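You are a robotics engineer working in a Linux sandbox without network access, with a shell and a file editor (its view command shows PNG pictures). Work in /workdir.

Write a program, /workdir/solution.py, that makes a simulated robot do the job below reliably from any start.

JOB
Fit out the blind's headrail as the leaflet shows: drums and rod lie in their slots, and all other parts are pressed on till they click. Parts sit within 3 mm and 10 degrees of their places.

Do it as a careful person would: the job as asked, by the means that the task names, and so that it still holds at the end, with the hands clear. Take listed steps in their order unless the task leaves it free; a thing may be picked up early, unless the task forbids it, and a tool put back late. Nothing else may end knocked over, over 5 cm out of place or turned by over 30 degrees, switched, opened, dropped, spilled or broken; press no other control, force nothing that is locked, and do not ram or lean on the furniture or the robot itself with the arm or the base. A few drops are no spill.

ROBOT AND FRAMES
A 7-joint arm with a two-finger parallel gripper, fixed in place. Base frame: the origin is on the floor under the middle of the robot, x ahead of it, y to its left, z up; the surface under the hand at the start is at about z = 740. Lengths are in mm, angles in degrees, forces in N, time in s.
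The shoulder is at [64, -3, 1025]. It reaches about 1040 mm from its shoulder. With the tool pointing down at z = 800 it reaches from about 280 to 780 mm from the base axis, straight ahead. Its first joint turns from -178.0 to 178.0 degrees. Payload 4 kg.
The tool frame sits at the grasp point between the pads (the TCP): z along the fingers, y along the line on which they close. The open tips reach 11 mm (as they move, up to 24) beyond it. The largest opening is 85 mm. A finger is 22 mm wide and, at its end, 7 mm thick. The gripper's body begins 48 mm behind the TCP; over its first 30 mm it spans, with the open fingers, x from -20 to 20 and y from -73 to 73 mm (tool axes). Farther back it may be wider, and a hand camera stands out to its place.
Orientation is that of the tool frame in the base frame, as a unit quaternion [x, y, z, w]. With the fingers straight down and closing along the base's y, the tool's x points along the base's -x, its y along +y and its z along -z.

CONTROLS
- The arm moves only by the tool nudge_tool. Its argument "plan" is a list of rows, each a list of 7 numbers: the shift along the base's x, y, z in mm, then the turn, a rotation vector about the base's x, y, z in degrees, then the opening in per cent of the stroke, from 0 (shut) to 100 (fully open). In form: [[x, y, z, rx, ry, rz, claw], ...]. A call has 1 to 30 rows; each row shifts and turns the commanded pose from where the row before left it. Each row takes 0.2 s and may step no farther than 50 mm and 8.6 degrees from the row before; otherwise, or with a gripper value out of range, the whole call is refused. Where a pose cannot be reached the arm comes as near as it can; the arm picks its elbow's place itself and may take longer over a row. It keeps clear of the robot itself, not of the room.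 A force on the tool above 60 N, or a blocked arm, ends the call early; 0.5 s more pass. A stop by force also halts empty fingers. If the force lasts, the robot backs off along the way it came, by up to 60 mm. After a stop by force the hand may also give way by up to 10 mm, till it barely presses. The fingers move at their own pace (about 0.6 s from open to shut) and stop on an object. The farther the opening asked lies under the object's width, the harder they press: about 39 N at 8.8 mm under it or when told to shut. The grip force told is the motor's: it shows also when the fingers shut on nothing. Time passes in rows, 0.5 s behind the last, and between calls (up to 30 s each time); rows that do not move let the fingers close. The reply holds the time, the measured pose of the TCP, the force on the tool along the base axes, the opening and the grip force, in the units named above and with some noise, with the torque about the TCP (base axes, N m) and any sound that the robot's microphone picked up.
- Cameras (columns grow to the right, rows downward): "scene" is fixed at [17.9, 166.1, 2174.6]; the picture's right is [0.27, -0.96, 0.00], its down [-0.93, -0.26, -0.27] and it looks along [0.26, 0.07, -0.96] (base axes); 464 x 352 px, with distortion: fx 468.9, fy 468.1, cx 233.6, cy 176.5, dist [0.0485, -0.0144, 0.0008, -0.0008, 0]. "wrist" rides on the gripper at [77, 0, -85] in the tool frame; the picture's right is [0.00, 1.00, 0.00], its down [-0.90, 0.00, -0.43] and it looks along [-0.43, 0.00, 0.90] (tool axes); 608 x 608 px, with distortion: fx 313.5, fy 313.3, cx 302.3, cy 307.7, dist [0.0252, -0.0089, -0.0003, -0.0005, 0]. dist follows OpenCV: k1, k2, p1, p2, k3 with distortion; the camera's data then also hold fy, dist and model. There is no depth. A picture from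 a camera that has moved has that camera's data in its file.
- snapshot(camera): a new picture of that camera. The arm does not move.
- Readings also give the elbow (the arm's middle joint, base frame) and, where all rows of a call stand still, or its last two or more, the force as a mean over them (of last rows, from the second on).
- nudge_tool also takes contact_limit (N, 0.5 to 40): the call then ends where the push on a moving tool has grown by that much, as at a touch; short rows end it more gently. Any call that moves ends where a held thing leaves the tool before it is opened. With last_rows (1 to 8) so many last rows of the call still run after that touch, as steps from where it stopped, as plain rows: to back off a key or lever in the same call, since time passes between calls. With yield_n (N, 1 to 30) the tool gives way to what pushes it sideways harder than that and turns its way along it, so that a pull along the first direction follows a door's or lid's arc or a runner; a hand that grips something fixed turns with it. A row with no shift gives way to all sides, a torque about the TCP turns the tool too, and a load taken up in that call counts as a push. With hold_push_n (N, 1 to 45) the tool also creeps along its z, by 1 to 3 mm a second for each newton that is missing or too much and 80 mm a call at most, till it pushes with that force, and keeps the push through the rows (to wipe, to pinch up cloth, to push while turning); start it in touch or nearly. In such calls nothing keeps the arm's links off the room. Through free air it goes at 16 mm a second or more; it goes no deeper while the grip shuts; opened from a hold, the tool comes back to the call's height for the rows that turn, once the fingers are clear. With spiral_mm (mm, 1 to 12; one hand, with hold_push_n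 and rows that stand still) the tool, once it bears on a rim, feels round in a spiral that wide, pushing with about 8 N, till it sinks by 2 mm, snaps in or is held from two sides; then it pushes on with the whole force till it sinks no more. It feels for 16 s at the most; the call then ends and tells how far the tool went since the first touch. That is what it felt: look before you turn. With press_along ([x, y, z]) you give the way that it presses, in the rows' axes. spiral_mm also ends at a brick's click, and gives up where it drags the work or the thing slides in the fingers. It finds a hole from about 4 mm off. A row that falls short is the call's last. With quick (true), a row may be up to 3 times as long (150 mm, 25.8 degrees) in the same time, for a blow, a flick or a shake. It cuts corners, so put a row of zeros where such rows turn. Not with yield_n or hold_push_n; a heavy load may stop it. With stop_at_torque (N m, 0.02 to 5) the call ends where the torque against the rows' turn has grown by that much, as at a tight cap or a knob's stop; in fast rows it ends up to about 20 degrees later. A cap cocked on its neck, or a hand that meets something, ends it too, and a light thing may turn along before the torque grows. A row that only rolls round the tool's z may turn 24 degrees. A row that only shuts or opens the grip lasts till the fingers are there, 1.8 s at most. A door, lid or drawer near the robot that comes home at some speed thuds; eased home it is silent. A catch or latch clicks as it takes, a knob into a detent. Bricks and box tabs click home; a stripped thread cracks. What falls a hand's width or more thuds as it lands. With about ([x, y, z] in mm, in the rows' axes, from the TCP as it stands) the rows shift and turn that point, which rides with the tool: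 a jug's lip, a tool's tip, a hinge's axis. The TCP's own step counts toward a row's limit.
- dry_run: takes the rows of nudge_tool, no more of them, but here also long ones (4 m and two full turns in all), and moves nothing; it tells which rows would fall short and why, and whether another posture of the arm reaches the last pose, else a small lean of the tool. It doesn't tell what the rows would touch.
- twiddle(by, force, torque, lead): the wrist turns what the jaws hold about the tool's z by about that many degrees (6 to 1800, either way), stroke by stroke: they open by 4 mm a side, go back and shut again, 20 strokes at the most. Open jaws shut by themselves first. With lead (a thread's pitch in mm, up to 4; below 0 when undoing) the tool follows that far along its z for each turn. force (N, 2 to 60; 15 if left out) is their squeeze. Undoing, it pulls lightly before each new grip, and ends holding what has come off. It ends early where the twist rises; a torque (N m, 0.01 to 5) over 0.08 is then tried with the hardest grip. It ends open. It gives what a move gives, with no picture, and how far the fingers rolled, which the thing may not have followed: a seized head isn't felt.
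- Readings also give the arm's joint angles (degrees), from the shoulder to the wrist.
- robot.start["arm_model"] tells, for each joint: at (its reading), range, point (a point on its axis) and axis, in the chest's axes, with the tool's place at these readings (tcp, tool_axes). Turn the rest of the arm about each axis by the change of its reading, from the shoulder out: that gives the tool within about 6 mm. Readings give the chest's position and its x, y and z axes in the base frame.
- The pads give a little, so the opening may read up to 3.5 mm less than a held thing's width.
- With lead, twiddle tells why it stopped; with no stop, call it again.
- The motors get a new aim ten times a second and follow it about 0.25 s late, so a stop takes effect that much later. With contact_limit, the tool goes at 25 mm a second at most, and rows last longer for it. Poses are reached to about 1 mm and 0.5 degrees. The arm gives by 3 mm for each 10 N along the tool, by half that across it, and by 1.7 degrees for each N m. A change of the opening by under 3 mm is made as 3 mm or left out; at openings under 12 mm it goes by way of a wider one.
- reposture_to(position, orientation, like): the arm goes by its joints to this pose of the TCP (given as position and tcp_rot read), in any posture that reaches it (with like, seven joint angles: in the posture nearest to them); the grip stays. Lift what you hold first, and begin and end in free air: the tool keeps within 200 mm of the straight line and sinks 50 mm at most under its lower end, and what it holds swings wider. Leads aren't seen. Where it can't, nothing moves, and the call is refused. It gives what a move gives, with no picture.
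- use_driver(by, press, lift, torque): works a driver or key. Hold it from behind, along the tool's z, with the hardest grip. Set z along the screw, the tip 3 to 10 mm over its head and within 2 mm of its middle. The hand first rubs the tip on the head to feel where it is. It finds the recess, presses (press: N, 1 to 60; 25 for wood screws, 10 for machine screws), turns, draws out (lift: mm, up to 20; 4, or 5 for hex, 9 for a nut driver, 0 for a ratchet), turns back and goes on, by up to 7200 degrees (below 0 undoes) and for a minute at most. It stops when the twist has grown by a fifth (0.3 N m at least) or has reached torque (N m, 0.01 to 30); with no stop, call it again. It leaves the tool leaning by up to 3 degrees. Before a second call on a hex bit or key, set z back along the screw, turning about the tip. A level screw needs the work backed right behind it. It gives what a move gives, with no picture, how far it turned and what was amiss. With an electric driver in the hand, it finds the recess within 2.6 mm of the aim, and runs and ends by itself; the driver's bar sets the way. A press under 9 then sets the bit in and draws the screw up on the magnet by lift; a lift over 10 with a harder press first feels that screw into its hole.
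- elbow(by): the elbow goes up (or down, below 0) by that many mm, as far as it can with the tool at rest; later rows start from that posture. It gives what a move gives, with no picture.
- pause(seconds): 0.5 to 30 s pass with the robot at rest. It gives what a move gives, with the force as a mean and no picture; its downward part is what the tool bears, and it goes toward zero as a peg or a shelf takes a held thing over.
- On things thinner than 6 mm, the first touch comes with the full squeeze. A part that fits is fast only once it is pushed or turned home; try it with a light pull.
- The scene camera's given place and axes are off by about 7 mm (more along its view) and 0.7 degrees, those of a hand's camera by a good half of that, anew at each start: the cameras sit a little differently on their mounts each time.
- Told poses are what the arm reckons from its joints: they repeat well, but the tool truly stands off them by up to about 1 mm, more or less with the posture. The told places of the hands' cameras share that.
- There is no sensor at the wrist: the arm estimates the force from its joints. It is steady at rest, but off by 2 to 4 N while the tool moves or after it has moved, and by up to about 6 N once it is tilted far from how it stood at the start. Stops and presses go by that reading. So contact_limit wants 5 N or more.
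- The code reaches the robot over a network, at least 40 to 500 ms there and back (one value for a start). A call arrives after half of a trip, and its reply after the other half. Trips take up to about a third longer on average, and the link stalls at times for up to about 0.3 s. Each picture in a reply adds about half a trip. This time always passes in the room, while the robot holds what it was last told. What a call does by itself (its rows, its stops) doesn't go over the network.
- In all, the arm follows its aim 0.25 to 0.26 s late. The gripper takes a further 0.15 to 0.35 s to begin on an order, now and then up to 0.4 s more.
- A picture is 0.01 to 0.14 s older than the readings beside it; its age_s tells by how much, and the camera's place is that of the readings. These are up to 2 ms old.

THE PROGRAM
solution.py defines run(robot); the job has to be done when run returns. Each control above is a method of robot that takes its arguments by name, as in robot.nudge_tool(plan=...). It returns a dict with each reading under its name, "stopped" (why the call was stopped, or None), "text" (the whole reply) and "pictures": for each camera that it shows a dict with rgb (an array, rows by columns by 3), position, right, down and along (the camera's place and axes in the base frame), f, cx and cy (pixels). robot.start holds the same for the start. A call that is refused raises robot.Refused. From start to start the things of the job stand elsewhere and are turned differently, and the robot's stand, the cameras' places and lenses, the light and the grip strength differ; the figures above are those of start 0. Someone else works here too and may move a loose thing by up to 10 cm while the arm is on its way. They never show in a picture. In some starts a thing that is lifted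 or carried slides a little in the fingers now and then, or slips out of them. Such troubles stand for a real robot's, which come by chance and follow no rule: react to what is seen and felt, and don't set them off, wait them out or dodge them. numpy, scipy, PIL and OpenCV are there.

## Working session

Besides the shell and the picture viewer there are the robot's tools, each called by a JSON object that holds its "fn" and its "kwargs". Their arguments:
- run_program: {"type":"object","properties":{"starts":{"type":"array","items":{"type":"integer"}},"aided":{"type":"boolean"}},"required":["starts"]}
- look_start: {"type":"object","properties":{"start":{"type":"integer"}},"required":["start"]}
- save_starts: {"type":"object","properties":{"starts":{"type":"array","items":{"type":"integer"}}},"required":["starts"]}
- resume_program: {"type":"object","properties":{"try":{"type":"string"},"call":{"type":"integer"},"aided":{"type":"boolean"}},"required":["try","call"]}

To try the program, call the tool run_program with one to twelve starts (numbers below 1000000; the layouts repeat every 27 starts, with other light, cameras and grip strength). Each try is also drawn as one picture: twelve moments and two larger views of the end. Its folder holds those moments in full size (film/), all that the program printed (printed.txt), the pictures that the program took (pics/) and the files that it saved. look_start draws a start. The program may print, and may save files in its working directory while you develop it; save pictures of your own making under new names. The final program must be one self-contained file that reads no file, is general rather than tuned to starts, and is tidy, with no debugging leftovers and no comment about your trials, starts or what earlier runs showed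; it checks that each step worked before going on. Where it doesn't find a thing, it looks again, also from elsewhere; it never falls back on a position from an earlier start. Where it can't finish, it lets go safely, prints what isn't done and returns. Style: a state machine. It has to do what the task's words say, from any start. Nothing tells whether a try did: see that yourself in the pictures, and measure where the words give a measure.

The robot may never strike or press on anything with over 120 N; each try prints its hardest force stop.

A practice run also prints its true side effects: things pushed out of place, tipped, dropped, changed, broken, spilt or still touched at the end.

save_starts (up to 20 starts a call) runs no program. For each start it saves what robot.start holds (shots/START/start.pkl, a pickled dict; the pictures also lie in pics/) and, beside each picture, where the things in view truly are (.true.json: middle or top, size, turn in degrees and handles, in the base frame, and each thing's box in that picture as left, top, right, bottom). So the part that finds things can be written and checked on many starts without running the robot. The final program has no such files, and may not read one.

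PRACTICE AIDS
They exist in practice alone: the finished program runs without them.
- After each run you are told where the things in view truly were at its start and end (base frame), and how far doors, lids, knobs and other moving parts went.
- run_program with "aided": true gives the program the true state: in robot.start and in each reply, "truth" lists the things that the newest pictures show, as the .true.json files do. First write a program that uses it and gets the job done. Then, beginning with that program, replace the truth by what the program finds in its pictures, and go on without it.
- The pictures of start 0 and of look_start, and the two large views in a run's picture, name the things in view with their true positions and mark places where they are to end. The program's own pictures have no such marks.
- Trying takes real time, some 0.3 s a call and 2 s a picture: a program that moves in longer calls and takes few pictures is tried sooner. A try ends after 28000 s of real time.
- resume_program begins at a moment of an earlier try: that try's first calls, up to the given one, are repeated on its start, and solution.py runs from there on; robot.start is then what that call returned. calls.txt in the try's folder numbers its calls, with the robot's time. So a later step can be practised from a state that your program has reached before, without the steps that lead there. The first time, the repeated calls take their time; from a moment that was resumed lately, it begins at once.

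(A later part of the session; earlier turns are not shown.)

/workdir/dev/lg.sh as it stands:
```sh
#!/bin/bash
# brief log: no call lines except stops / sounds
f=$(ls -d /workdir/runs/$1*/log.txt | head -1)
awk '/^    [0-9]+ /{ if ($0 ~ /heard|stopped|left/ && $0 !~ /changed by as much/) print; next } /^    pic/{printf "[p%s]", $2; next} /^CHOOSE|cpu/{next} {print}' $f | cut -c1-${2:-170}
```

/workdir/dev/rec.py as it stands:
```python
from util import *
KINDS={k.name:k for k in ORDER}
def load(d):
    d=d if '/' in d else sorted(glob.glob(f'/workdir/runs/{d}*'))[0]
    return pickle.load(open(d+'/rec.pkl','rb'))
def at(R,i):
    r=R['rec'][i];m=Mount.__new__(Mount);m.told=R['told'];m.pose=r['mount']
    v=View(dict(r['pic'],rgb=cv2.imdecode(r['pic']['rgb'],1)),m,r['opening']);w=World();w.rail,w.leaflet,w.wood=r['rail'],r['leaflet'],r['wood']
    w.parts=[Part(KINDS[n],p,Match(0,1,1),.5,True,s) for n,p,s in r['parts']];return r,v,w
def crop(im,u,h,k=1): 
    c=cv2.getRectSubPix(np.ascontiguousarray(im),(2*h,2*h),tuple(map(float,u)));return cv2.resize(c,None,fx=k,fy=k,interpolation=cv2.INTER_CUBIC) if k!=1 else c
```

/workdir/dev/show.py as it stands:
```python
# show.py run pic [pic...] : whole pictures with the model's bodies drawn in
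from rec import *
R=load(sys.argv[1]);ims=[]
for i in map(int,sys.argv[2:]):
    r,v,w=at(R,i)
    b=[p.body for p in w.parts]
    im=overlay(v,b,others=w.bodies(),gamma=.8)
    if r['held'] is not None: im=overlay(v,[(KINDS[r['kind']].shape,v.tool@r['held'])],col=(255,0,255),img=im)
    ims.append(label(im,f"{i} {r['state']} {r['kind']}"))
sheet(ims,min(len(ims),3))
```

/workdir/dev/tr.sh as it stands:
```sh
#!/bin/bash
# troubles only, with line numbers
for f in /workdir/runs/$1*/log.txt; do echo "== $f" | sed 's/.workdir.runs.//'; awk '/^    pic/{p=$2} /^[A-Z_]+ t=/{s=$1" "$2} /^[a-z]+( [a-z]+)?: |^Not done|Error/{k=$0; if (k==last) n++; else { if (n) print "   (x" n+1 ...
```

{"fn": "run_program", "kwargs": {"starts": [118,119,120,121], "aided": true}}

```text
start 118: the program ran to its end; ended at 1859 s after 865 calls; force stops 0; side effects: none; picture: runs/020_start118/film.png
truly, at the start (base frame, mm): ladder drum middle [648.0, 343.0, 753.0], turned 114.0 degrees; ladder drum middle [440.0, 199.0, 753.0], turned 141.0 degrees; ladder drum middle [408.0, 267.0, 753.0], turned 76.0 degrees; tilt rod middle [553.0, 369.0, 759.0], turned -45.0 degrees; drum cradle middle [360.0, 491.0, 755.0], turned 54.0 degrees; drum cradle middle [122.0, 473.0, 755.0], turned 30.0 degrees; drum cradle middle [325.0, 622.0, 755.0], turned -128.0 degrees; tilt gear middle [414.0, 625.0, 755.0], turned 26.0 degrees; cord lock middle [650.0, 15.0, 756.0], turned -58.0 degrees; drum clip middle [298.0, 544.0, 752.0], turned 57.0 degrees; drum clip middle [220.0, 276.0, 752.0], turned 92.0 degrees; drum clip middle [195.0, 445.0, 752.0], turned -48.0 degrees; end brace middle [288.0, 392.0, 747.0], turned 174.0 degrees; end brace middle [486.0, 94.0,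 747.0], turned 155.0 degrees; valance hook middle [765.0, -61.0, 750.0], turned 107.0 degrees; valance hook middle [667.0, 184.0, 750.0], turned -1.0 degrees
truly, at the end (base frame, mm): ladder drum middle [648.0, 343.0, 753.0], turned 114.0 degrees; ladder drum middle [440.0, 199.0, 753.0], turned 141.0 degrees; ladder drum middle [408.0, 267.0, 753.0], turned 76.0 degrees; tilt rod middle [553.0, 369.0, 759.0], turned -45.0 degrees; drum cradle middle [313.0, 246.0, 755.0], turned 140.0 degrees; drum cradle middle [486.0, 293.0, 786.0], turned 123.0 degrees; drum cradle middle [368.0, 403.0, 773.0], turned 135.0 degrees; tilt gear middle [414.0, 625.0, 755.0], turned 26.0 degrees; cord lock middle [650.0, 15.0, 756.0], turned -58.0 degrees; drum clip middle [298.0, 544.0, 752.0], turned 57.0 degrees; drum clip middle [220.0, 276.0, 752.0], turned 92.0 degrees; drum clip middle [195.0, 445.0, 752.0], turned -48.0 degrees; end brace middle [288.0, 392.0, 747.0], turned 174.0 degrees; end brace middle [486.0, 94.0, 747.0], turned 155.0 degrees; valance hook middle [765.0, -61.0, 750.0], turned 107.0 degrees; valance hook middle [667.0, 184.0, 750.0], turned -1.0 degrees
left 16 troubles 19 cpu 647

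start 119: the program ran to its end; ended at 2440 s after 926 calls; force stops 0; side effects: none; picture: runs/020_start119/film.png
truly, at the start (base frame, mm): ladder drum middle [539.0, 79.0, 753.0], turned -89.0 degrees; ladder drum middle [397.0, 235.0, 753.0], turned -12.0 degrees; ladder drum middle [748.0, -133.0, 753.0], turned -130.0 degrees; tilt rod middle [702.0, 120.0, 759.0], turned -90.0 degrees; drum cradle middle [455.0, 67.0, 755.0], turned -136.0 degrees; drum cradle middle [622.0, 528.0, 755.0], turned 94.0 degrees; drum cradle middle [554.0, 567.0, 755.0], turned -177.0 degrees; tilt gear middle [756.0, 374.0, 755.0], turned -71.0 degrees; cord lock middle [475.0, -131.0, 756.0], turned -179.0 degrees; drum clip middle [648.0, 35.0, 752.0], turned -165.0 degrees; drum clip middle [712.0, 450.0, 752.0], turned 44.0 degrees; drum clip middle [465.0, 263.0, 752.0], turned -128.0 degrees; end brace middle [436.0, -23.0, 747.0], turned 26.0 degrees; end brace middle [512.0, 417.0, 747.0], turned -46.0 degrees; valance hook middle [415.0, -194.0, 750.0], turned 90.0 degrees; valance hook middle [644.0, -79.0, 750.0], turned 59.0 degrees
truly, at the end (base frame, mm): ladder drum middle [539.0, 79.0, 753.0], turned -89.0 degrees; ladder drum middle [397.0, 235.0, 753.0], turned -12.0 degrees; ladder drum middle [748.0, -133.0, 753.0], turned -130.0 degrees; tilt rod middle [702.0, 120.0, 759.0], turned -90.0 degrees; drum cradle middle [595.0, 275.0, 773.0], turned 90.0 degrees; drum cradle middle [595.0, 120.0, 773.0], turned -90.0 degrees; tilt gear middle [595.0, 342.0, 782.0], turned -89.0 degrees; drum clip middle [648.0, 35.0, 752.0], turned -165.0 degrees; drum clip middle [712.0, 450.0, 752.0], turned 44.0 degrees; drum clip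 middle [465.0, 263.0, 752.0], turned -128.0 degrees; end brace middle [436.0, -23.0, 747.0], turned 26.0 degrees; end brace middle [512.0, 417.0, 747.0], turned -46.0 degrees; valance hook middle [680.0, -183.0, 750.0], turned -56.0 degrees; leaflet middle [933.0, 119.0, 873.0], turned -86.0 degrees
left 14 troubles 15 cpu 848

start 120: the program ran to its end; ended at 718 s after 317 calls; force stops 0; side effects: none; picture: runs/020_start120/film.png
truly, at the start (base frame, mm): ladder drum middle [628.0, 95.0, 753.0], turned -62.0 degrees; ladder drum middle [881.0, -105.0, 753.0], turned -56.0 degrees; ladder drum middle [687.0, 8.0, 753.0], turned -149.0 degrees; tilt rod middle [694.0, 298.0, 759.0], turned -45.0 degrees; drum cradle middle [542.0, 211.0, 755.0], turned -76.0 degrees; drum cradle middle [291.0, 411.0, 755.0], turned -105.0 degrees; drum cradle middle [660.0, 259.0, 755.0], turned -130.0 degrees; tilt gear middle [440.0, 476.0, 755.0], turned -38.0 degrees; cord lock middle [886.0, 84.0, 756.0], turned 72.0 degrees; drum clip middle [424.0, 341.0, 752.0], turned -40.0 degrees; drum clip middle [319.0, 281.0, 752.0], turned 22.0 degrees; drum clip middle [534.0, 394.0, 752.0], turned -95.0 degrees; end brace middle [582.0, -42.0, 747.0], turned -53.0 degrees; end brace middle [452.0, 76.0, 747.0], turned -133.0 degrees; valance hook middle [793.0, 127.0, 750.0], turned -25.0 degrees; valance hook middle [711.0, 221.0, 750.0], turned -26.0 degrees
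truly, at the end (base frame, mm): ladder drum middle [628.0, 95.0, 753.0], turned -62.0 degrees; ladder drum middle [881.0, -105.0, 753.0], turned -56.0 degrees; ladder drum middle [687.0, 8.0, 753.0], turned -149.0 degrees; tilt rod middle [694.0, 298.0, 759.0], turned -45.0 degrees; drum cradle middle [509.0, 332.0, 773.0], turned 135.0 degrees; drum cradle middle [728.0, 113.0, 773.0], turned 135.0 degrees; drum cradle middle [619.0, 223.0, 773.0], turned 135.0 degrees; tilt gear middle [460.0, 382.0, 784.0], turned -44.0 degrees; cord lock middle [886.0, 84.0, 756.0], turned 72.0 degrees; drum clip middle [424.0, 341.0, 752.0], turned -40.0 degrees; drum clip middle [319.0, 281.0, 752.0], turned 22.0 degrees; drum clip middle [534.0, 394.0, 752.0], turned -95.0 degrees; end brace middle [582.0, -42.0, 747.0], turned -53.0 degrees; end brace middle [452.0, 76.0, 747.0], turned -133.0 degrees; valance hook middle [793.0, 127.0, 750.0], turned -25.0 degrees; valance hook middle [711.0, 221.0, 750.0], turned -26.0 degrees
left 14 troubles 15 cpu 250

start 121: the program ran to its end; ended at 339 s after 128 calls; force stops 0; side effects: none; picture: runs/020_start121/film.png
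truly, at the start (base frame, mm): ladder drum middle [519.0, 121.0, 753.0], turned 112.0 degrees; ladder drum middle [501.0, 405.0, 753.0], turned -25.0 degrees; ladder drum middle [503.0, 197.0, 753.0], turned 76.0 degrees; tilt rod middle [553.0, 440.0, 759.0], turned -45.0 degrees; drum cradle middle [348.0, 560.0, 755.0], turned 44.0 degrees; drum cradle middle [207.0, 426.0, 755.0], turned 135.0 degrees; drum cradle middle [288.0, 347.0, 755.0], turned -128.0 degrees; tilt gear middle [232.0, 615.0, 755.0], turned -46.0 degrees; cord lock middle [419.0, 119.0, 756.0], turned 0.0 degrees; drum clip middle [361.0, 712.0, 752.0], turned 68.0 degrees; drum clip middle [136.0, 532.0, 752.0], turned 108.0 degrees; drum clip middle [270.0, 497.0, 752.0], turned -176.0 degrees; end brace middle [389.0, 219.0, 747.0], turned 112.0 degrees; end brace middle [332.0, 276.0, 747.0], turned -64.0 degrees; valance hook middle [707.0, 113.0, 750.0], turned -69.0 degrees; valance hook middle [615.0, 54.0, 750.0], turned 62.0 degrees
truly, at the end (base frame, mm): ladder drum middle [519.0, 121.0, 753.0], turned 112.0 degrees; ladder drum middle [501.0, 405.0, 753.0], turned -25.0 degrees; ladder drum middle [503.0, 197.0, 753.0], turned 76.0 degrees; tilt rod middle [553.0, 440.0, 759.0], turned -45.0 degrees; drum cradle middle [334.0, 633.0, 755.0], turned 40.0 degrees; drum cradle middle [207.0, 426.0, 755.0], turned 135.0 degrees; drum cradle middle [368.0, 470.0, 787.0], turned 154.0 degrees; tilt gear middle [232.0, 615.0, 755.0], turned -46.0 degrees; cord lock middle [419.0, 119.0, 756.0], turned 0.0 degrees; drum clip middle [361.0, 712.0, 752.0], turned 68.0 degrees; drum clip middle [136.0, 532.0, 752.0], turned 108.0 degrees; drum clip middle [270.0, 497.0, 752.0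], turned -176.0 degrees; end brace middle [389.0, 219.0, 747.0], turned 112.0 degrees; end brace middle [332.0, 276.0, 747.0], turned -64.0 degrees; valance hook middle [707.0, 113.0, 750.0], turned -69.0 degrees; valance hook middle [615.0, 54.0, 750.0], turned 62.0 degrees
left 17 troubles 14 cpu 183
```

```bash
cd /workdir; dev/lg.sh 020_start121 150 | head -70; echo ....; dev/lg.sh 020_start120 150 | grep -v "^\(APPROACH\|GRASP\|CARRY\|LINE_UP\|RECOVER\)\|rail \[\|track" | sed -n 1,110p
```

```text
FIND_RAIL t=0  
[p0]SURVEY t=10  
[p1][p2][p3][p4][p5][p6][p7][p8]EXAMINE t=50 drum cradle (-155, 0, 18)
[p9][p10]  study True drum cradle  at [-229.3 47.3 15.7] up [-0.0 -0.0 1.0] was [-0.0 -0.0 1.0] moved 0.6 edges 0.76 colour 0.85
APPROACH t=90 drum cradle (-155, 0, 18)
[p11]  plan table axis [0.0 -1.0 0.0] lean 0>0 tip [16.0 0.0 3.2] w48.7 slack 16 flat edges 0.64 path 5
GRASP t=120 drum cradle (-155, 0, 18)
CARRY t=133 drum cradle (-155, 0, 18)
[p12]  track [-0.9 -0.2 0.9 0.2 0.1 0.0] edges 0.73 colour 0.85
SET_DOWN t=135 drum cradle (-155, 0, 18)
[p13]EXAMINE t=146 drum cradle (-155, 0, 18)
[p14][p15]  study True drum cradle  at [-122.7 -145.5 15.8] up [0.0 0.0 1.0] was [0.0 -0.0 1.0] moved 1.1 edges 0.76 colour 0.85
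APPROACH t=152 drum cradle (-155, 0, 18)
[p16]  plan seat axis [1.0 0.0 0.0] lean 0>0 tip [0.0 0.0 10.7] w34.0 slack 16 flat edges 0.73 path 10
GRASP t=167 drum cradle (-155, 0, 18)
CARRY t=178 drum cradle (-155, 0, 18)
[p17]  track [-0.7 -0.1 0.4 0.3 -0.0 -0.0] edges 0.62 colour 0.75
DROP ('drum cradle', (-155, 0, 18)) [-4.5 2.1 0.0]
drum cradle: it slipped out of the fingers
RECOVER t=190 drum cradle (-155, 0, 18)
[p18][p19]EXAMINE t=202 drum cradle (-155, 0, 18)
[p20][p21]  study True drum cradle rough at [-152.4 -3.2 46.8] up [0.3 -1.0 -0.0] was [0.0 0.0 1.0] moved 2.2 edges 0.74 colour 0.75
APPROACH t=206 drum cradle (-155, 0, 18)
[p22]drum cradle: something is in the way
RECOVER t=241 drum cradle (-155, 0, 18)
APPROACH t=246 drum cradle (-155, 0, 18)
[p23]drum cradle: something is in the way
RECOVER t=250 drum cradle (-155, 0, 18)
APPROACH t=253 drum cradle (-155, 0, 18)
[p24]drum cradle: something is in the way
RECOVER t=257 drum cradle (-155, 0, 18)
APPROACH t=260 drum cradle (-155, 0, 18)
[p25]drum cradle: something is in the way
RECOVER t=264 drum cradle (-155, 0, 18)
APPROACH t=268 drum cradle (-155, 0, 18)
[p26]drum cradle: something is in the way
RECOVER t=271 drum cradle (-155, 0, 18)
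APPROACH t=275 drum cradle (-155, 0, 18)
[p27]drum cradle: something is in the way
RECOVER t=279 drum cradle (-155, 0, 18)
APPROACH t=282 drum cradle (-155, 0, 18)
[p28]drum cradle: something is in the way
RECOVER t=286 drum cradle (-155, 0, 18)
APPROACH t=290 drum cradle (-155, 0, 18)
[p29]drum cradle: something is in the way
RECOVER t=293 drum cradle (-155, 0, 18)
APPROACH t=299 drum cradle (-155, 0, 18)
[p30]drum cradle: something is in the way
RECOVER t=303 drum cradle (-155, 0, 18)
APPROACH t=306 drum cradle (-155, 0, 18)
[p31]drum cradle: something is in the way
RECOVER t=310 drum cradle (-155, 0, 18)
APPROACH t=314 drum cradle (-155, 0, 18)
[p32]drum cradle: something is in the way
RECOVER t=317 drum cradle (-155, 0, 18)
APPROACH t=323 drum cradle (-155, 0, 18)
[p33]drum cradle: something is in the way
RECOVER t=327 drum cradle (-155, 0, 18)
APPROACH t=330 drum cradle (-155, 0, 18)
[p34]drum cradle: something is in the way
GIVE_UP t=334 drum cradle (-155, 0, 18)
Not done: drum cradle, drum cradle, drum cradle, tilt gear, cord lock, ladder drum, ladder drum, ladder drum, tilt rod, drum clip, drum clip, drum cli
PARK t=334 drum cradle (-155, 0, 18)
....
FIND_RAIL t=0  
[p0]SURVEY t=10  
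[p1][p2][p3][p4][p5][p6][p7][p8]EXAMINE t=50 drum cradle (-155, 0, 18)
[p9][p10]  study True drum cradle  at [-45.3 -62.4 15.3] up [0.0 -0.0 1.0] was [0.0 -0.0 1.0] moved 0.6 edges 0.83 colour 0.94
[p11]  plan seat axis [1.0 0.0 0.0] lean 0>0 tip [0.0 12.0 15.2] w34.0 slack 16 flat edges 0.80 path 13
INSERT t=139 drum cradle (-155, 0, 18)
drum cradle: it does not go in
INSERT t=202 drum cradle (-155, 0, 18)
    94 [0.0 0.0 -2.0 0.0 0.0 0.0] c0 -> [515.1 338.5 794.7] F[-3.8 -2.3 17.2] o33.9  heard: snap
VERIFY t=218 drum cradle (-155, 0, 18)
  verify [0.4 0.3 1.3 0.4 -0.2 -0.1] support 0.79 296
EXAMINE t=218 drum cradle (0, 0, 18)
[p18][p19]  study True drum cradle  at [4.4 54.2 15.2] up [-0.0 0.0 1.0] was [0.0 -0.0 1.0] moved 0.1 edges 0.81 colour 0.94
[p20]  plan table axis [0.0 1.0 0.0] lean 0>0 tip [16.0 0.0 3.2] w48.7 slack 16 flat edges 0.87 path 7
SET_DOWN t=276 drum cradle (0, 0, 18)
[p22]EXAMINE t=292 drum cradle (0, 0, 18)
[p23][p24]  study True drum cradle  at [-112.8 -150.6 15.4] up [0.0 0.0 1.0] was [-0.0 0.0 1.0] moved 0.7 edges 0.86 colour 0.86
[p25]  plan seat axis [1.0 0.0 0.0] lean 0>0 tip [0.0 0.0 10.7] w34.0 slack 16 flat edges 0.81 path 10
INSERT t=340 drum cradle (0, 0, 18)
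    156 [0.0 0.0 -2.0 0.0 0.0 0.0] c0 -> [619.1 222.9 791.6] F[-4.9 -3.3 16.5] o33.9  heard: snap
VERIFY t=358 drum cradle (0, 0, 18)
  verify [0.9 -0.2 0.9 0.7 -0.6 0.2] support 0.76 284
EXAMINE t=358 drum cradle (155, 0, 18)
[p29][p30]  study True drum cradle  at [-364.2 -98.1 15.1] up [0.0 0.0 1.0] was [0.0 0.0 1.0] moved 1.2 edges 0.89 colour 0.81
[p31]  plan seat axis [1.0 0.0 0.0] lean 0>0 tip [0.0 0.0 10.7] w34.0 slack 16 flat edges 0.81 path 12
INSERT t=405 drum cradle (155, 0, 18)
    199 [0.0 0.0 -2.0 0.0 0.0 0.0] c0 -> [728.6 113.3 791.0] F[-5.0 -1.1 16.4] o33.9  heard: snap
VERIFY t=432 drum cradle (155, 0, 18)
  verify [0.3 0.3 1.2 0.1 -0.5 -0.4] support 0.79 286
EXAMINE t=432 tilt gear (-222, 0, 18)
[p35][p36]  study True tilt gear  at [-304.5 52.3 14.8] up [1.0 -0.0 0.0] was [1.0 -0.0 0.0] moved 0.9 edges 0.87 colour 0.80
[p37]  plan table axis [0.0 1.0 0.0] lean 25>65 tip [-9.0 0.0 16.0] w49.0 slack 16 flat edges 0.82 path 24
SET_DOWN t=488 tilt gear (-222, 0, 18)
[p39]EXAMINE t=501 tilt gear (-222, 0, 18)
[p40][p41]  study True tilt gear  at [-336.2 -89.8 23.1] up [-0.0 -0.0 1.0] was [-0.0 -0.0 1.0] moved 1.2 edges 0.76 colour 0.20
[p42]  plan seat axis [1.0 0.0 0.0] lean 0>0 tip [0.0 -0.0 11.6] w29.9 slack 16 flat edges 0.79 path 12
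DROP ('tilt gear', (-222, 0, 18)) [0.0 0.0 0.0]
tilt gear: it slipped out of the fingers
[p44][p45]EXAMINE t=576 tilt gear (-222, 0, 18)
[p46][p47]  study True tilt gear rough at [-224.4 0.0 43.6] up [0.2 -0.0 1.0] was [0.0 0.0 1.0] moved 13.1 edges 0.81 colour 0.78
[p48]tilt gear: something is in the way
[p49]tilt gear: something is in the way
[p50]tilt gear: something is in the way
[p51]tilt gear: something is in the way
[p52]tilt gear: something is in the way
[p53]tilt gear: something is in the way
[p54]tilt gear: something is in the way
[p55]tilt gear: something is in the way
[p56]tilt gear: something is in the way
[p57]tilt gear: something is in the way
[p58]tilt gear: something is in the way
[p59]tilt gear: something is in the way
[p60]tilt gear: something is in the way
GIVE_UP t=712 tilt gear (-222, 0, 18)
Not done: tilt gear, cord lock, ladder drum, ladder drum, ladder drum, tilt rod, drum clip, drum clip, drum clip, end brace, end brace, valance hook, 
PARK t=712 tilt gear (-222, 0, 18)
```

```bash
cd /workdir; dev/tr.sh 020; grep -n -A75 "^LINE_UP" runs/020_start120/log.txt | head -95 | cut -c1-150; cd dev; python3 show.py 020_start121 20 21 23
```

```text
== 020_start118/log.txt
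91 p17 CARRY t=165 drum cradle: it slipped out of the fingers
112 p21 DRAG t=192 drum cradle: the hand cannot get round it
123 p23 EXAMINE t=226 drum cradle: it does not lie where it was seen
198 p52 APPROACH t=374 drum cradle: something is in the way
   (x2)
322 p66 CARRY t=586 drum cradle: it slipped out of the fingers
336 p70 EXAMINE t=610 drum cradle: it does not lie where it was seen
   (x2)
458 p124 SEARCH t=792 drum cradle: one is not to be seen
   (x2)
581 p178 EXAMINE t=1125 drum cradle: it does not lie where it was seen
642 p205 SEARCH t=1160 drum cradle: one is not to be seen
   (x2)
779 p237 INSERT t=1421 drum cradle: it does not go in
830 p245 LINE_UP t=1522 drum cradle: it has moved in the fingers
925 p254 INSERT t=1609 drum cradle: it does not go in
   (x3)
1077 p265 GIVE_UP t=1838 Not done: drum cradle, drum cradle, tilt gear, cord lock, ladder drum, ladder drum, ladder drum, tilt rod, dru
== 020_start119/log.txt
107 p18 CARRY t=192 drum cradle: it slipped out of the fingers
348 p51 CARRY t=611 tilt gear: it slipped out of the fingers
362 p55 EXAMINE t=632 tilt gear: it does not lie where it was seen
   (x4)
621 p167 SEARCH t=1154 tilt gear: one is not to be seen
   (x6)
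983 p329 EXAMINE t=2092 tilt gear: it does not lie where it was seen
   (x3)
1115 p385 GIVE_UP t=2407 Not done: tilt gear, cord lock, ladder drum, ladder drum, ladder drum, tilt rod, drum clip, drum clip, drum cl
== 020_start120/log.txt
101 p13 INSERT t=139 drum cradle: it does not go in
353 p43 CARRY t=551 tilt gear: it slipped out of the fingers
373 p48 APPROACH t=581 tilt gear: something is in the way
   (x13)
471 p60 GIVE_UP t=712 Not done: tilt gear, cord lock, ladder drum, ladder drum, ladder drum, tilt rod, drum clip, drum clip, drum cl
== 020_start121/log.txt
94 p17 CARRY t=178 drum cradle: it slipped out of the fingers
114 p22 APPROACH t=206 drum cradle: something is in the way
   (x13)
212 p34 GIVE_UP t=334 Not done: drum cradle, drum cradle, drum cradle, tilt gear, cord lock, ladder drum, ladder drum, ladder drum, 
55:LINE_UP t=125 drum cradle (-155, 0, 18)
56-    39 [0.1 -0.8 0.0 0.2 -0.1 -0.0] c0 -> [516.2 340.5 863.8] F[0.7 -1.1 0.1] o33.9 
57-    40 [0.1 0.0 -21.8 0.0 -0.0 -0.0] c0 -> [515.8 340.4 841.4] F[1.0 -1.6 -0.7] o33.9 
58-    pic 13
59-  track [-1.2 0.0 -0.4 -0.4 -0.1 0.3] edges 0.83 colour 0.82
60-  rail [0.4 -0.4 -0.6 -0.0 -0.0 0.0]
61-    42 [0.3 -0.5 0.0 -0.0 -0.0 0.0] c0 -> [515.9 340.5 841.6] F[1.2 -1.6 -0.8] o33.9 
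62-INSERT t=139 drum cradle (-155, 0, 18)
63-    43 [0.2 -0.1 -32.3 0.0 -0.0 -0.0] c0 -> [516.8 340.4 830.4] F[-0.3 -1.5 -0.7] o33.9 stopped in row 7: the force on the tool changed by as much 
64-    44 [0.0 0.0 0.0 0.0 0.0 0.0] c0 -> [515.9 339.7 830.3] F[0.3 -1.6 -1.5] o33.9 
65-    45 [0.0 0.0 5.0 0.0 0.0 0.0] c0 -> [516.0 339.7 835.3] F[1.0 -1.3 -1.3] o33.9 
66-    46 [-0.4 -0.6 0.0 0.0 -0.1 -0.1] c0 -> [516.0 339.8 835.5] F[1.1 -1.3 -0.9] o33.9 
67-    47 [0.0 -0.1 -26.1 0.1 0.1 0.0] c0 -> [515.9 339.6 828.1] F[1.5 -1.9 -0.1] o33.9 stopped in row 5: the force on the tool changed by as much as 
68-    48 [0.0 0.0 0.0 0.0 0.0 0.0] c0 -> [516.1 339.6 828.5] F[1.5 -1.9 -0.0] o33.9 
69-    49 [0.0 0.0 5.0 0.0 0.0 0.0] c0 -> [516.0 339.4 833.7] F[1.3 -1.5 -0.8] o33.9 
70-    50 [1.3 1.1 0.0 0.2 0.2 0.0] c0 -> [517.1 340.1 833.6] F[1.1 -1.5 -0.6] o33.9 
71-    51 [0.1 0.2 -24.1 -0.1 0.1 0.0] c0 -> [517.0 340.3 827.7] F[1.4 -1.2 0.3] o33.9 stopped in row 5: the force on the tool changed by as much as w
72-    52 [0.0 0.0 0.0 0.0 0.0 0.0] c0 -> [517.0 340.5 827.7] F[1.4 -1.1 0.3] o33.9 
73-    53 [0.0 0.0 5.0 0.0 0.0 0.0] c0 -> [517.1 340.5 832.8] F[1.2 -0.9 0.1] o33.9 
74-    54 [-1.5 -1.4 0.0 -0.4 0.2 0.0] c0 -> [516.2 338.8 832.8] F[2.0 -0.7 0.7] o33.9 
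75-    55 [-0.2 0.1 -23.5 0.0 -0.1 0.0] c0 -> [515.7 339.3 827.5] F[2.4 -1.6 0.9] o33.9 stopped in row 5: the force on the tool changed by as much as 
76-    56 [0.0 0.0 0.0 0.0 0.0 0.0] c0 -> [515.8 339.1 827.5] F[2.4 -1.3 0.7] o33.9 
77-    57 [0.0 0.0 5.0 0.0 0.0 0.0] c0 -> [515.6 338.9 832.5] F[2.0 -0.9 -0.1] o33.9 
78-    58 [0.3 1.6 0.0 0.1 -0.3 0.0] c0 -> [515.9 340.6 832.1] F[1.1 -1.1 0.3] o33.9 
79-    59 [0.0 0.1 -23.1 0.0 0.1 0.0] c0 -> [515.7 341.2 827.0] F[1.8 -1.7 0.7] o33.9 stopped in row 5: the force on the tool changed by as much as wa
80-    60 [0.0 0.0 0.0 0.0 0.0 0.0] c0 -> [515.7 341.3 827.0] F[1.7 -1.6 0.5] o33.9 
81-    61 [0.0 0.0 5.0 0.0 0.0 0.0] c0 -> [515.8 341.2 831.9] F[1.3 -1.0 -0.8] o33.9 
82-    62 [1.7 -1.8 0.0 0.1 0.2 0.0] c0 -> [517.7 338.6 831.6] F[0.9 -0.3 -0.7] o33.9 
83-    63 [-0.1 0.2 -22.6 0.0 0.1 0.0] c0 -> [517.9 339.4 826.6] F[0.6 -1.0 0.8] o33.9 stopped in row 5: the force on the tool changed by as much as w
84-    64 [0.0 0.0 0.0 0.0 0.0 0.0] c0 -> [517.9 339.4 826.6] F[0.8 -0.9 0.6] o33.9 
85-    65 [0.0 0.0 5.0 0.0 0.0 0.0] c0 -> [517.7 339.3 831.6] F[1.0 -0.4 -0.8] o33.9 
86-    66 [-0.0 1.9 0.0 0.1 -0.3 -0.1] c0 -> [517.5 340.0 831.6] F[1.8 -0.6 -0.6] o33.9 
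87-    67 [0.1 0.4 -22.3 -0.1 0.1 0.0] c0 -> [517.8 340.6 826.7] F[0.8 0.2 -0.1] o33.9 stopped in row 5: the force on the tool changed by as much as w
88-    68 [0.0 0.0 0.0 0.0 0.0 0.0] c0 -> [517.8 340.7 826.7] F[0.9 0.3 -0.4] o33.9 
89-    69 [0.0 0.0 5.0 0.0 0.0 0.0] c0 -> [517.8 340.3 831.7] F[0.4 -0.6 -0.9] o33.9 
90-    70 [-2.4 -0.3 0.0 -0.2 0.1 -0.0] c0 -> [515.8 340.7 831.8] F[0.3 -0.6 -0.7] o33.9 
91-    71 [-0.1 -0.2 -22.4 -0.1 0.0 0.0] c0 -> [515.2 340.7 827.0] F[1.6 -0.5 0.7] o33.9 stopped in row 5: the force on the tool changed by as much as
92-    72 [0.0 0.0 0.0 0.0 0.0 0.0] c0 -> [515.3 340.8 827.0] F[1.4 -0.4 0.7] o33.9 
93-    73 [0.0 0.0 5.0 0.0 0.0 0.0] c0 -> [515.0 340.9 831.6] F[1.3 -0.2 -0.2] o33.9 
94-    74 [1.6 -2.0 0.0 -0.2 0.1 -0.0] c0 -> [516.9 338.5 831.7] F[0.3 -0.6 -0.5] o33.9 
95-    75 [-0.0 0.1 -22.5 -0.1 0.0 -0.0] c0 -> [516.8 338.9 827.1] F[0.1 -1.1 0.2] o33.9 stopped in row 5: the force on the tool changed by as much as
96-    76 [0.0 0.0 0.0 0.0 0.0 0.0] c0 -> [516.8 339.0 827.1] F[-0.1 -0.9 0.6] o33.9 
97-    77 [0.0 0.0 5.0 0.0 0.0 0.0] c0 -> [516.8 338.6 831.8] F[0.3 -0.6 -0.5] o33.9 
98-    78 [-1.8 -0.4 0.0 -0.1 0.0 -0.0] c0 -> [515.3 338.4 832.2] F[1.6 -1.4 -0.8] o33.9 
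99-    79 [-0.1 0.0 -22.8 0.2 -0.0 0.0] c0 -> [515.3 338.5 826.7] F[1.0 -1.4 0.2] o33.9 stopped in row 5: the force on the tool changed by as much as 
100-    80 [0.0 0.0 0.0 0.0 0.0 0.0] c0 -> [515.3 338.4 826.9] F[1.1 -1.6 0.5] o33.9 
101-drum cradle: it does not go in
102-RECOVER t=187 drum cradle (-155, 0, 18)
103-    81 [0.0 0.0 36.3 0.0 0.0 0.0] c0 -> [515.3 337.9 863.2] F[1.5 -0.3 -1.8] o33.9 
104-    pic 14
105-  track [-4.1 -0.1 -3.8 -0.0 -10.5 0.1] edges 0.83 colour 0.84
106-CARRY t=188 drum cradle (-155, 0, 18)
107-    83 [-0.3 0.6 -1.8 7.7 -7.7 0.1] c0 -> [514.8 338.8 861.6] F[1.6 -0.8 -0.9] o33.9 
108-    pic 15
109-  track [-0.1 -0.0 0.1 0.1 0.0 -0.0] edges 0.85 colour 0.82
110:LINE_UP t=191 drum cradle (-155, 0, 18)
111-    85 [0.1 0.1 0.0 0.0 0.1 0.1] c0 -> [514.9 338.7 861.4] F[1.6 -0.8 -0.9] o33.9 
112-    86 [0.0 0.1 -21.4 0.0 0.1 0.0] c0 -> [514.4 338.7 840.0] F[1.1 -1.0 -0.4] o33.9 
113-    pic 16
114-  track [-0.1 -0.0 0.1 0.1 -0.0 0.0] edges 0.84 colour 0.83
115-  rail [0.4 -0.3 -0.4 -0.0 -0.0 0.0]
116-    88 [0.3 -0.5 0.0 0.0 0.0 0.0] c0 -> [514.5 338.9 840.1] F[1.3 -0.8 -0.3] o33.9 
117-INSERT t=202 drum cradle (-155, 0, 18)
118-    89 [0.2 -0.2 -32.2 0.0 0.1 0.0] c0 -> [515.4 337.8 807.8] F[1.1 -0.7 0.1] o33.9 
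119-    90 [-0.1 0.2 -15.0 0.0 0.0 0.0] c0 -> [515.4 338.7 795.8] F[-0.6 -0.3 4.8] o33.9 
120-    91 [0.0 0.0 -2.0 0.0 0.0 0.0] c0 -> [515.5 338.8 795.7] F[-1.7 -0.9 8.3] o33.9 
121-    92 [0.0 0.0 -2.0 0.0 0.0 0.0] c0 -> [515.3 338.8 795.7] F[-0.8 -0.3 10.9] o33.9 
122-    93 [0.0 0.0 -2.0 0.0 0.0 0.0] c0 -> [515.5 338.8 795.6] F[-2.8 -0.9 14.6] o33.9 
123-    94 [0.0 0.0 -2.0 0.0 0.0 0.0] c0 -> [515.1 338.5 794.7] F[-3.8 -2.3 17.2] o33.9  heard: snap
124-    95 [0.0 0.0 6.9 0.0 0.0 0.0] c0 -> [515.0 338.5 794.7] F[-0.7 -0.7 5.3] o33.9 
125-    96 [0.0 0.0 0.0 0.0 0.0 0.0] c47 -> [515.0 338.4 794.7] F[1.0 0.2 -0.2] o40.0 
126-    97 [0.0 0.0 10.0 0.0 0.0 0.0] c47 -> [514.9 338.3 802.0] F[1.2 0.0 -1.1] o40.0 
127-    98 [0.0 0.0 40.0 0.0 0.0 0.0] c47 -> [514.6 338.3 842.0] F[0.8 -1.0 -0.7] o40.0 
128-VERIFY t=218 drum cradle (-155, 0, 18)
129-    pic 17
130-  rail [0.2 -0.7 -0.5 -0.0 -0.0 0.0]
131-  verify [0.4 0.3 1.3 0.4 -0.2 -0.1] support 0.79 296
132-CHOOSE t=218 drum cradle (-155, 0, 18)
133-EXAMINE t=218 drum cradle (0, 0, 18)
134-    100 repo -> [543.7 354.2 913.7] F[1.9 0.4 -0.2] o40.0 
135-    101 repo -> [861.3 382.8 1066.0] F[3.0 1.4 1.4] o40.0 
136-    102 repo -> [745.4 210.4 874.4] F[0.8 0.2 -1.0] o40.0 
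137-    103 repo -> [632.4 251.1 862.3] F[1.3 -1.9 -0.8] o40.0 
138-    pic 18
139-    105 [-45.8 -20.1 -28.4 12.1 -27.5 -0.0] c47 -> [587.3 230.4 834.9] F[1.7 -0.3 0.1] o40.0 
140-    pic 19
141-  study True drum cradle  at [4.4 54.2 15.2] up [-0.0 0.0 1.0] was [0.0 -0.0 1.0] moved 0.1 edges 0.81 colour 0.94
142-  cpu 6
143-CHOOSE t=232 drum cradle (0, 0, 18)
144-APPROACH t=232 drum cradle (0, 0, 18)
145-    107 [0.0 0.0 0.0 0.0 0.0 0.0] c76 -> [587.4 230.4 834.5] F[1.8 -0.3 0.1] o65.3 
146-    108 [66.6 32.5 3.6 6.2 7.7 -123.5] c76 -> [653.2 262.3 839.1] F[-0.3 -0.7 -1.1] o65.3 
147-    109 [16.1 7.8 -7.2 2.6 -1.2 -29.8] c76 -> [669.5 269.9 831.7] F[0.4 -0.9 -0.2] o65.3 
148-    pic 20
149-  plan table axis [0.0 1.0 0.0] lean 0>0 tip [16.0 0.0 3.2] w48.7 slack 16 flat edges 0.87 path 7
```

View /workdir/tmp/a.png

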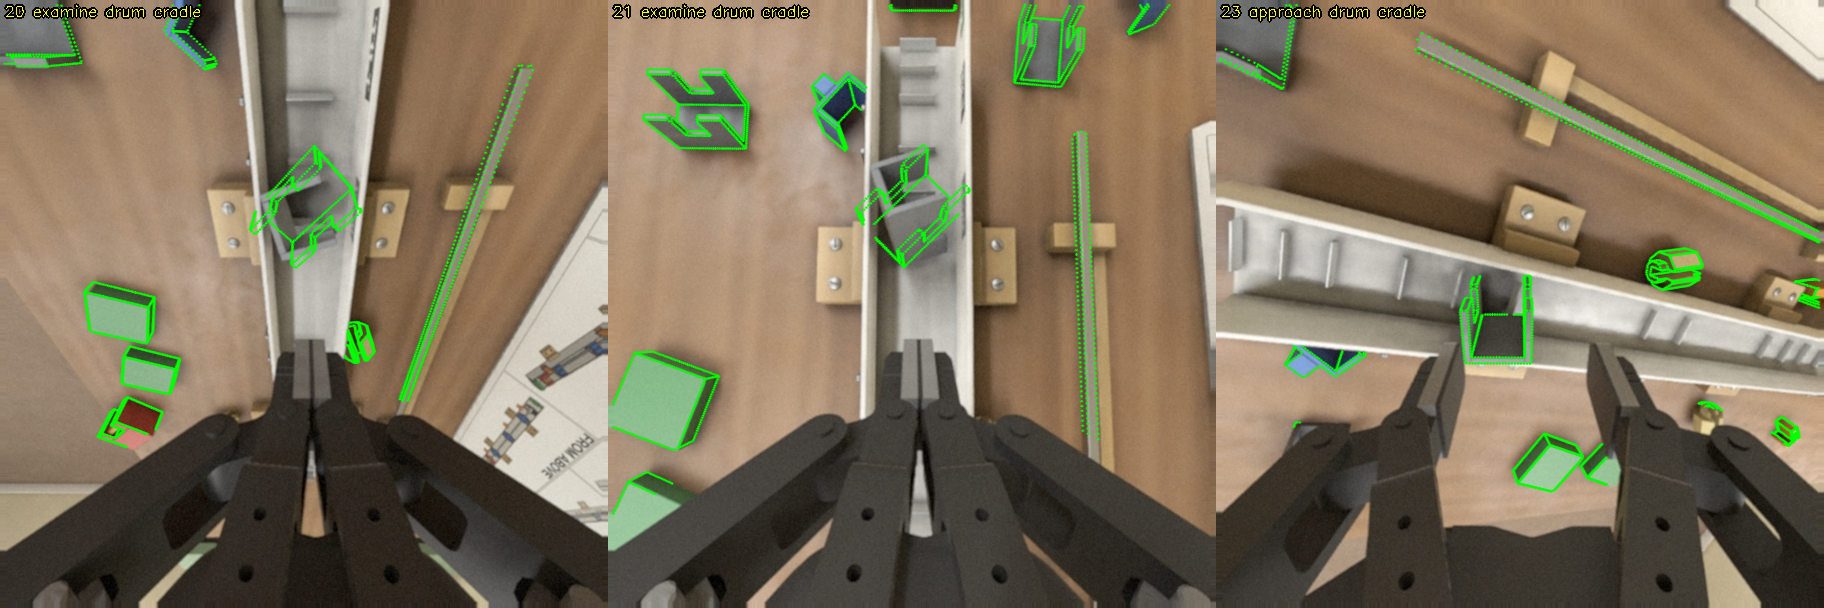

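```bash
cd /workdir; dev/lg.sh 020_start118 150 | grep -v "^\(GRASP\|CARRY\|LINE_UP\|RECOVER\)\|rail \[\|track" | sed -n 8,48p | cut -c1-200; dev/lg.sh 020_start119 150 | grep -v "^\(GRASP\|CARRY\|LINE_UP\|RECOVER\)\|rail \[\|track" | sed -n 8,52p | cut -c1-200; cd dev; python3 show.py 020_start118 20 21 22 68 69 70; cp ../tmp/a.png ../tmp/b.png; python3 show.py 020_start119 53 54 55
```

```text
[p13]EXAMINE t=136 drum cradle (-155, 0, 18)
[p14][p15]  study True drum cradle  at [-82.7 -149.3 15.1] up [0.0 0.0 1.0] was [-0.0 0.0 1.0] moved 0.3 edges 0.85 colour 0.77
APPROACH t=145 drum cradle (-155, 0, 18)
[p16]  plan seat axis [1.0 0.0 0.0] lean 0>0 tip [0.0 0.0 10.7] w34.0 slack 16 flat edges 0.74 path 11
DROP ('drum cradle', (-155, 0, 18)) [-4.5 2.1 0.0]
drum cradle: it slipped out of the fingers
[p18][p19]EXAMINE t=187 drum cradle (-155, 0, 18)
[p20][p21]  study True drum cradle rough at [-133.5 -1.1 16.3] up [0.5 -0.1 -0.9] was [0.0 0.0 1.0] moved 29.3 edges 0.55 colour 0.85
APPROACH t=192 drum cradle (-155, 0, 18)
  plan seat axis [1.0 0.0 0.0] lean 150>0 tip [0.0 0.0 10.7] w34.0 slack 16 flat edges 0.55 path 11
DRAG t=192 drum cradle (-155, 0, 18)
drum cradle: the hand cannot get round it
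EXAMINE t=226 drum cradle (-155, 0, 18)
[p22][p23]  study False
drum cradle: it does not lie where it was seen
SEARCH t=269 drum cradle (-155, 0, 18)
[p24][p25][p26][p27][p28][p29][p30][p31][p32][p33][p34][p35][p36][p37][p38][p39][p40][p41][p42][p43][p44][p45][p46][p47][p48][p49]EXAMINE t=369 drum c
[p50][p51]  study True drum cradle rough at [-131.5 2.8 42.1] up [1.0 -0.3 0.0] was [0.0 0.0 1.0] moved 36.0 edges 0.81 colour 0.73
APPROACH t=374 drum cradle (-155, 0, 18)
[p52]drum cradle: something is in the way
APPROACH t=421 drum cradle (-155, 0, 18)
[p53]drum cradle: something is in the way
APPROACH t=430 drum cradle (-155, 0, 18)
[p54]  plan table axis [0.0 1.0 0.0] lean 28>65 tip [12.7 0.0 11.1] w48.7 slack 9 flat edges 0.84 path 13
SET_DOWN t=455 drum cradle (-155, 0, 18)
[p56]EXAMINE t=473 drum cradle (-155, 0, 18)
[p57][p58]  study True drum cradle  at [-340.1 125.0 14.8] up [0.0 0.0 1.0] was [-0.0 0.0 1.0] moved 0.6 edges 0.82 colour 0.97
APPROACH t=492 drum cradle (-155, 0, 18)
[p59]  plan seat axis [1.0 0.0 0.0] lean 0>0 tip [0.0 0.0 10.7] w34.0 slack 16 flat edges 0.81 path 10
INSERT t=524 drum cradle (-155, 0, 18)
    197 [0.0 0.0 -2.0 0.0 0.0 0.0] c0 -> [367.5 402.6 791.4] F[-5.0 -5.2 18.4] o33.8  heard: snap
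VERIFY t=541 drum cradle (-155, 0, 18)
  verify [-0.3 -0.3 1.4 -1.4 1.2 -0.1] support 0.72 286
EXAMINE t=541 drum cradle (0, 0, 18)
[p63][p64]  study True drum cradle  at [-377.6 -123.6 14.9] up [-0.0 0.0 1.0] was [-0.0 0.0 1.0] moved 1.5 edges 0.80 colour 0.76
APPROACH t=553 drum cradle (0, 0, 18)
[p65]  plan seat axis [-1.0 -0.0 0.0] lean 0>0 tip [0.0 0.0 10.7] w34.0 slack 16 flat edges 0.80 path 10
DROP ('drum cradle', (0, 0, 18)) [9.9 -12.7 -0.0]
drum cradle: it slipped out of the fingers
[p67][p68]EXAMINE t=610 drum cradle (0, 0, 18)
[p69][p70]  study False
    48 [0.0 0.0 -2.0 0.0 0.0 0.0] c0 -> [595.1 275.4 791.2] F[-4.7 -4.3 20.2] o34.0  heard: snap
VERIFY t=159 drum cradle (-155, 0, 18)
  verify [-0.1 -0.0 1.0 0.0 0.8 -0.0] support 0.66 286
EXAMINE t=159 drum cradle (0, 0, 18)
[p15][p16]  study True drum cradle  at [-407.3 26.8 14.6] up [0.0 -0.0 1.0] was [0.0 -0.0 1.0] moved 0.5 edges 0.78 colour 0.87
APPROACH t=167 drum cradle (0, 0, 18)
[p17]  plan seat axis [1.0 0.0 0.0] lean 20>20 tip [0.0 -11.5 12.9] w34.0 slack 16 flat edges 0.73 path 16
DROP ('drum cradle', (0, 0, 18)) [0.0 0.0 0.0]
drum cradle: it slipped out of the fingers
[p19][p20]EXAMINE t=227 drum cradle (0, 0, 18)
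[p21][p22]  study True drum cradle rough at [0.2 -0.6 34.4] up [-0.0 0.0 1.0] was [0.0 0.0 1.0] moved 10.5 edges 0.73 colour 0.98
APPROACH t=233 drum cradle (0, 0, 18)
[p23]  plan table axis [1.0 0.0 0.0] lean 1>0 tip [0.0 -0.0 9.2] w34.0 slack 16 flat edges 0.66 path 6
SET_DOWN t=291 drum cradle (0, 0, 18)
[p25]EXAMINE t=308 drum cradle (0, 0, 18)
[p26][p27]  study True drum cradle  at [-37.2 -118.8 14.8] up [-0.0 -0.0 1.0] was [-0.0 -0.0 1.0] moved 1.1 edges 0.76 colour 0.87
APPROACH t=326 drum cradle (0, 0, 18)
[p28]  plan seat axis [1.0 0.0 0.0] lean 0>0 tip [0.0 0.0 10.7] w34.0 slack 16 flat edges 0.72 path 6
INSERT t=369 drum cradle (0, 0, 18)
    130 [0.0 0.0 -2.0 0.0 0.0 0.0] c0 -> [593.7 120.3 792.2] F[-6.9 -1.9 18.9] o34.0  heard: snap
VERIFY t=387 drum cradle (0, 0, 18)
  verify [-0.0 -0.5 0.8 -0.0 0.4 -0.2] support 0.67 286
EXAMINE t=387 drum cradle (155, 0, 18)
[p32][p33]  study True drum cradle  at [-446.6 -40.9 14.7] up [-0.0 0.0 1.0] was [-0.0 0.0 1.0] moved 0.6 edges 0.82 colour 0.92
APPROACH t=397 drum cradle (155, 0, 18)
[p34]  plan seat axis [-1.0 -0.0 -0.0] lean 20>20 tip [0.0 11.5 12.9] w34.0 slack 16 flat edges 0.72 path 14
INSERT t=446 drum cradle (155, 0, 18)
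    164 [0.0 0.0 -2.0 0.0 0.0 0.0] c0 -> [591.2 -34.5 791.9] F[-4.5 0.7 17.6] o34.0  heard: snap
VERIFY t=465 drum cradle (155, 0, 18)
  verify [0.8 0.2 1.2 0.1 -1.0 0.3] support 0.68 250
EXAMINE t=465 tilt gear (-222, 0, 18)
[p38][p39]  study True tilt gear  at [-253.5 160.9 14.5] up [1.0 0.0 -0.0] was [1.0 0.0 -0.0] moved 1.5 edges 0.83 colour 0.90
APPROACH t=475 tilt gear (-222, 0, 18)
[p40]  plan table axis [0.0 0.0 -1.0] lean 15>15 tip [-8.3 4.2 23.0] w46.0 slack 16 flat edges 0.79 path 9
SET_DOWN t=505 tilt gear (-222, 0, 18)
[p42]EXAMINE t=519 tilt gear (-222, 0, 18)
[p43][p44]  study True tilt gear  at [-37.1 -119.9 14.7] up [1.0 0.0 -0.0] was [1.0 -0.0 -0.0] moved 0.1 edges 0.81 colour 0.78
APPROACH t=533 tilt gear (-222, 0, 18)
[p45]  plan table axis [0.0 1.0 0.0] lean 25>65 tip [-9.0 0.0 16.0] w49.0 slack 16 flat edges 0.74 path 11
SET_DOWN t=564 tilt gear (-222, 0, 18)
[p47]EXAMINE t=578 tilt gear (-222, 0, 18)
[p48][p49]  study True tilt gear  at [-7.5 -150.4 22.8] up [-0.0 0.0 1.0] was [-0.0 0.0 1.0] moved 0.6 edges 0.69 colour 0.44
APPROACH t=590 tilt gear (-222, 0, 18)
[p50]  plan seat axis [1.0 0.0 0.0] lean 0>0 tip [0.0 -0.0 11.6] w29.9 slack 16 flat edges 0.71 path 8
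DROP ('tilt gear', (-222, 0, 18)) [0.0 0.0 0.0]
```

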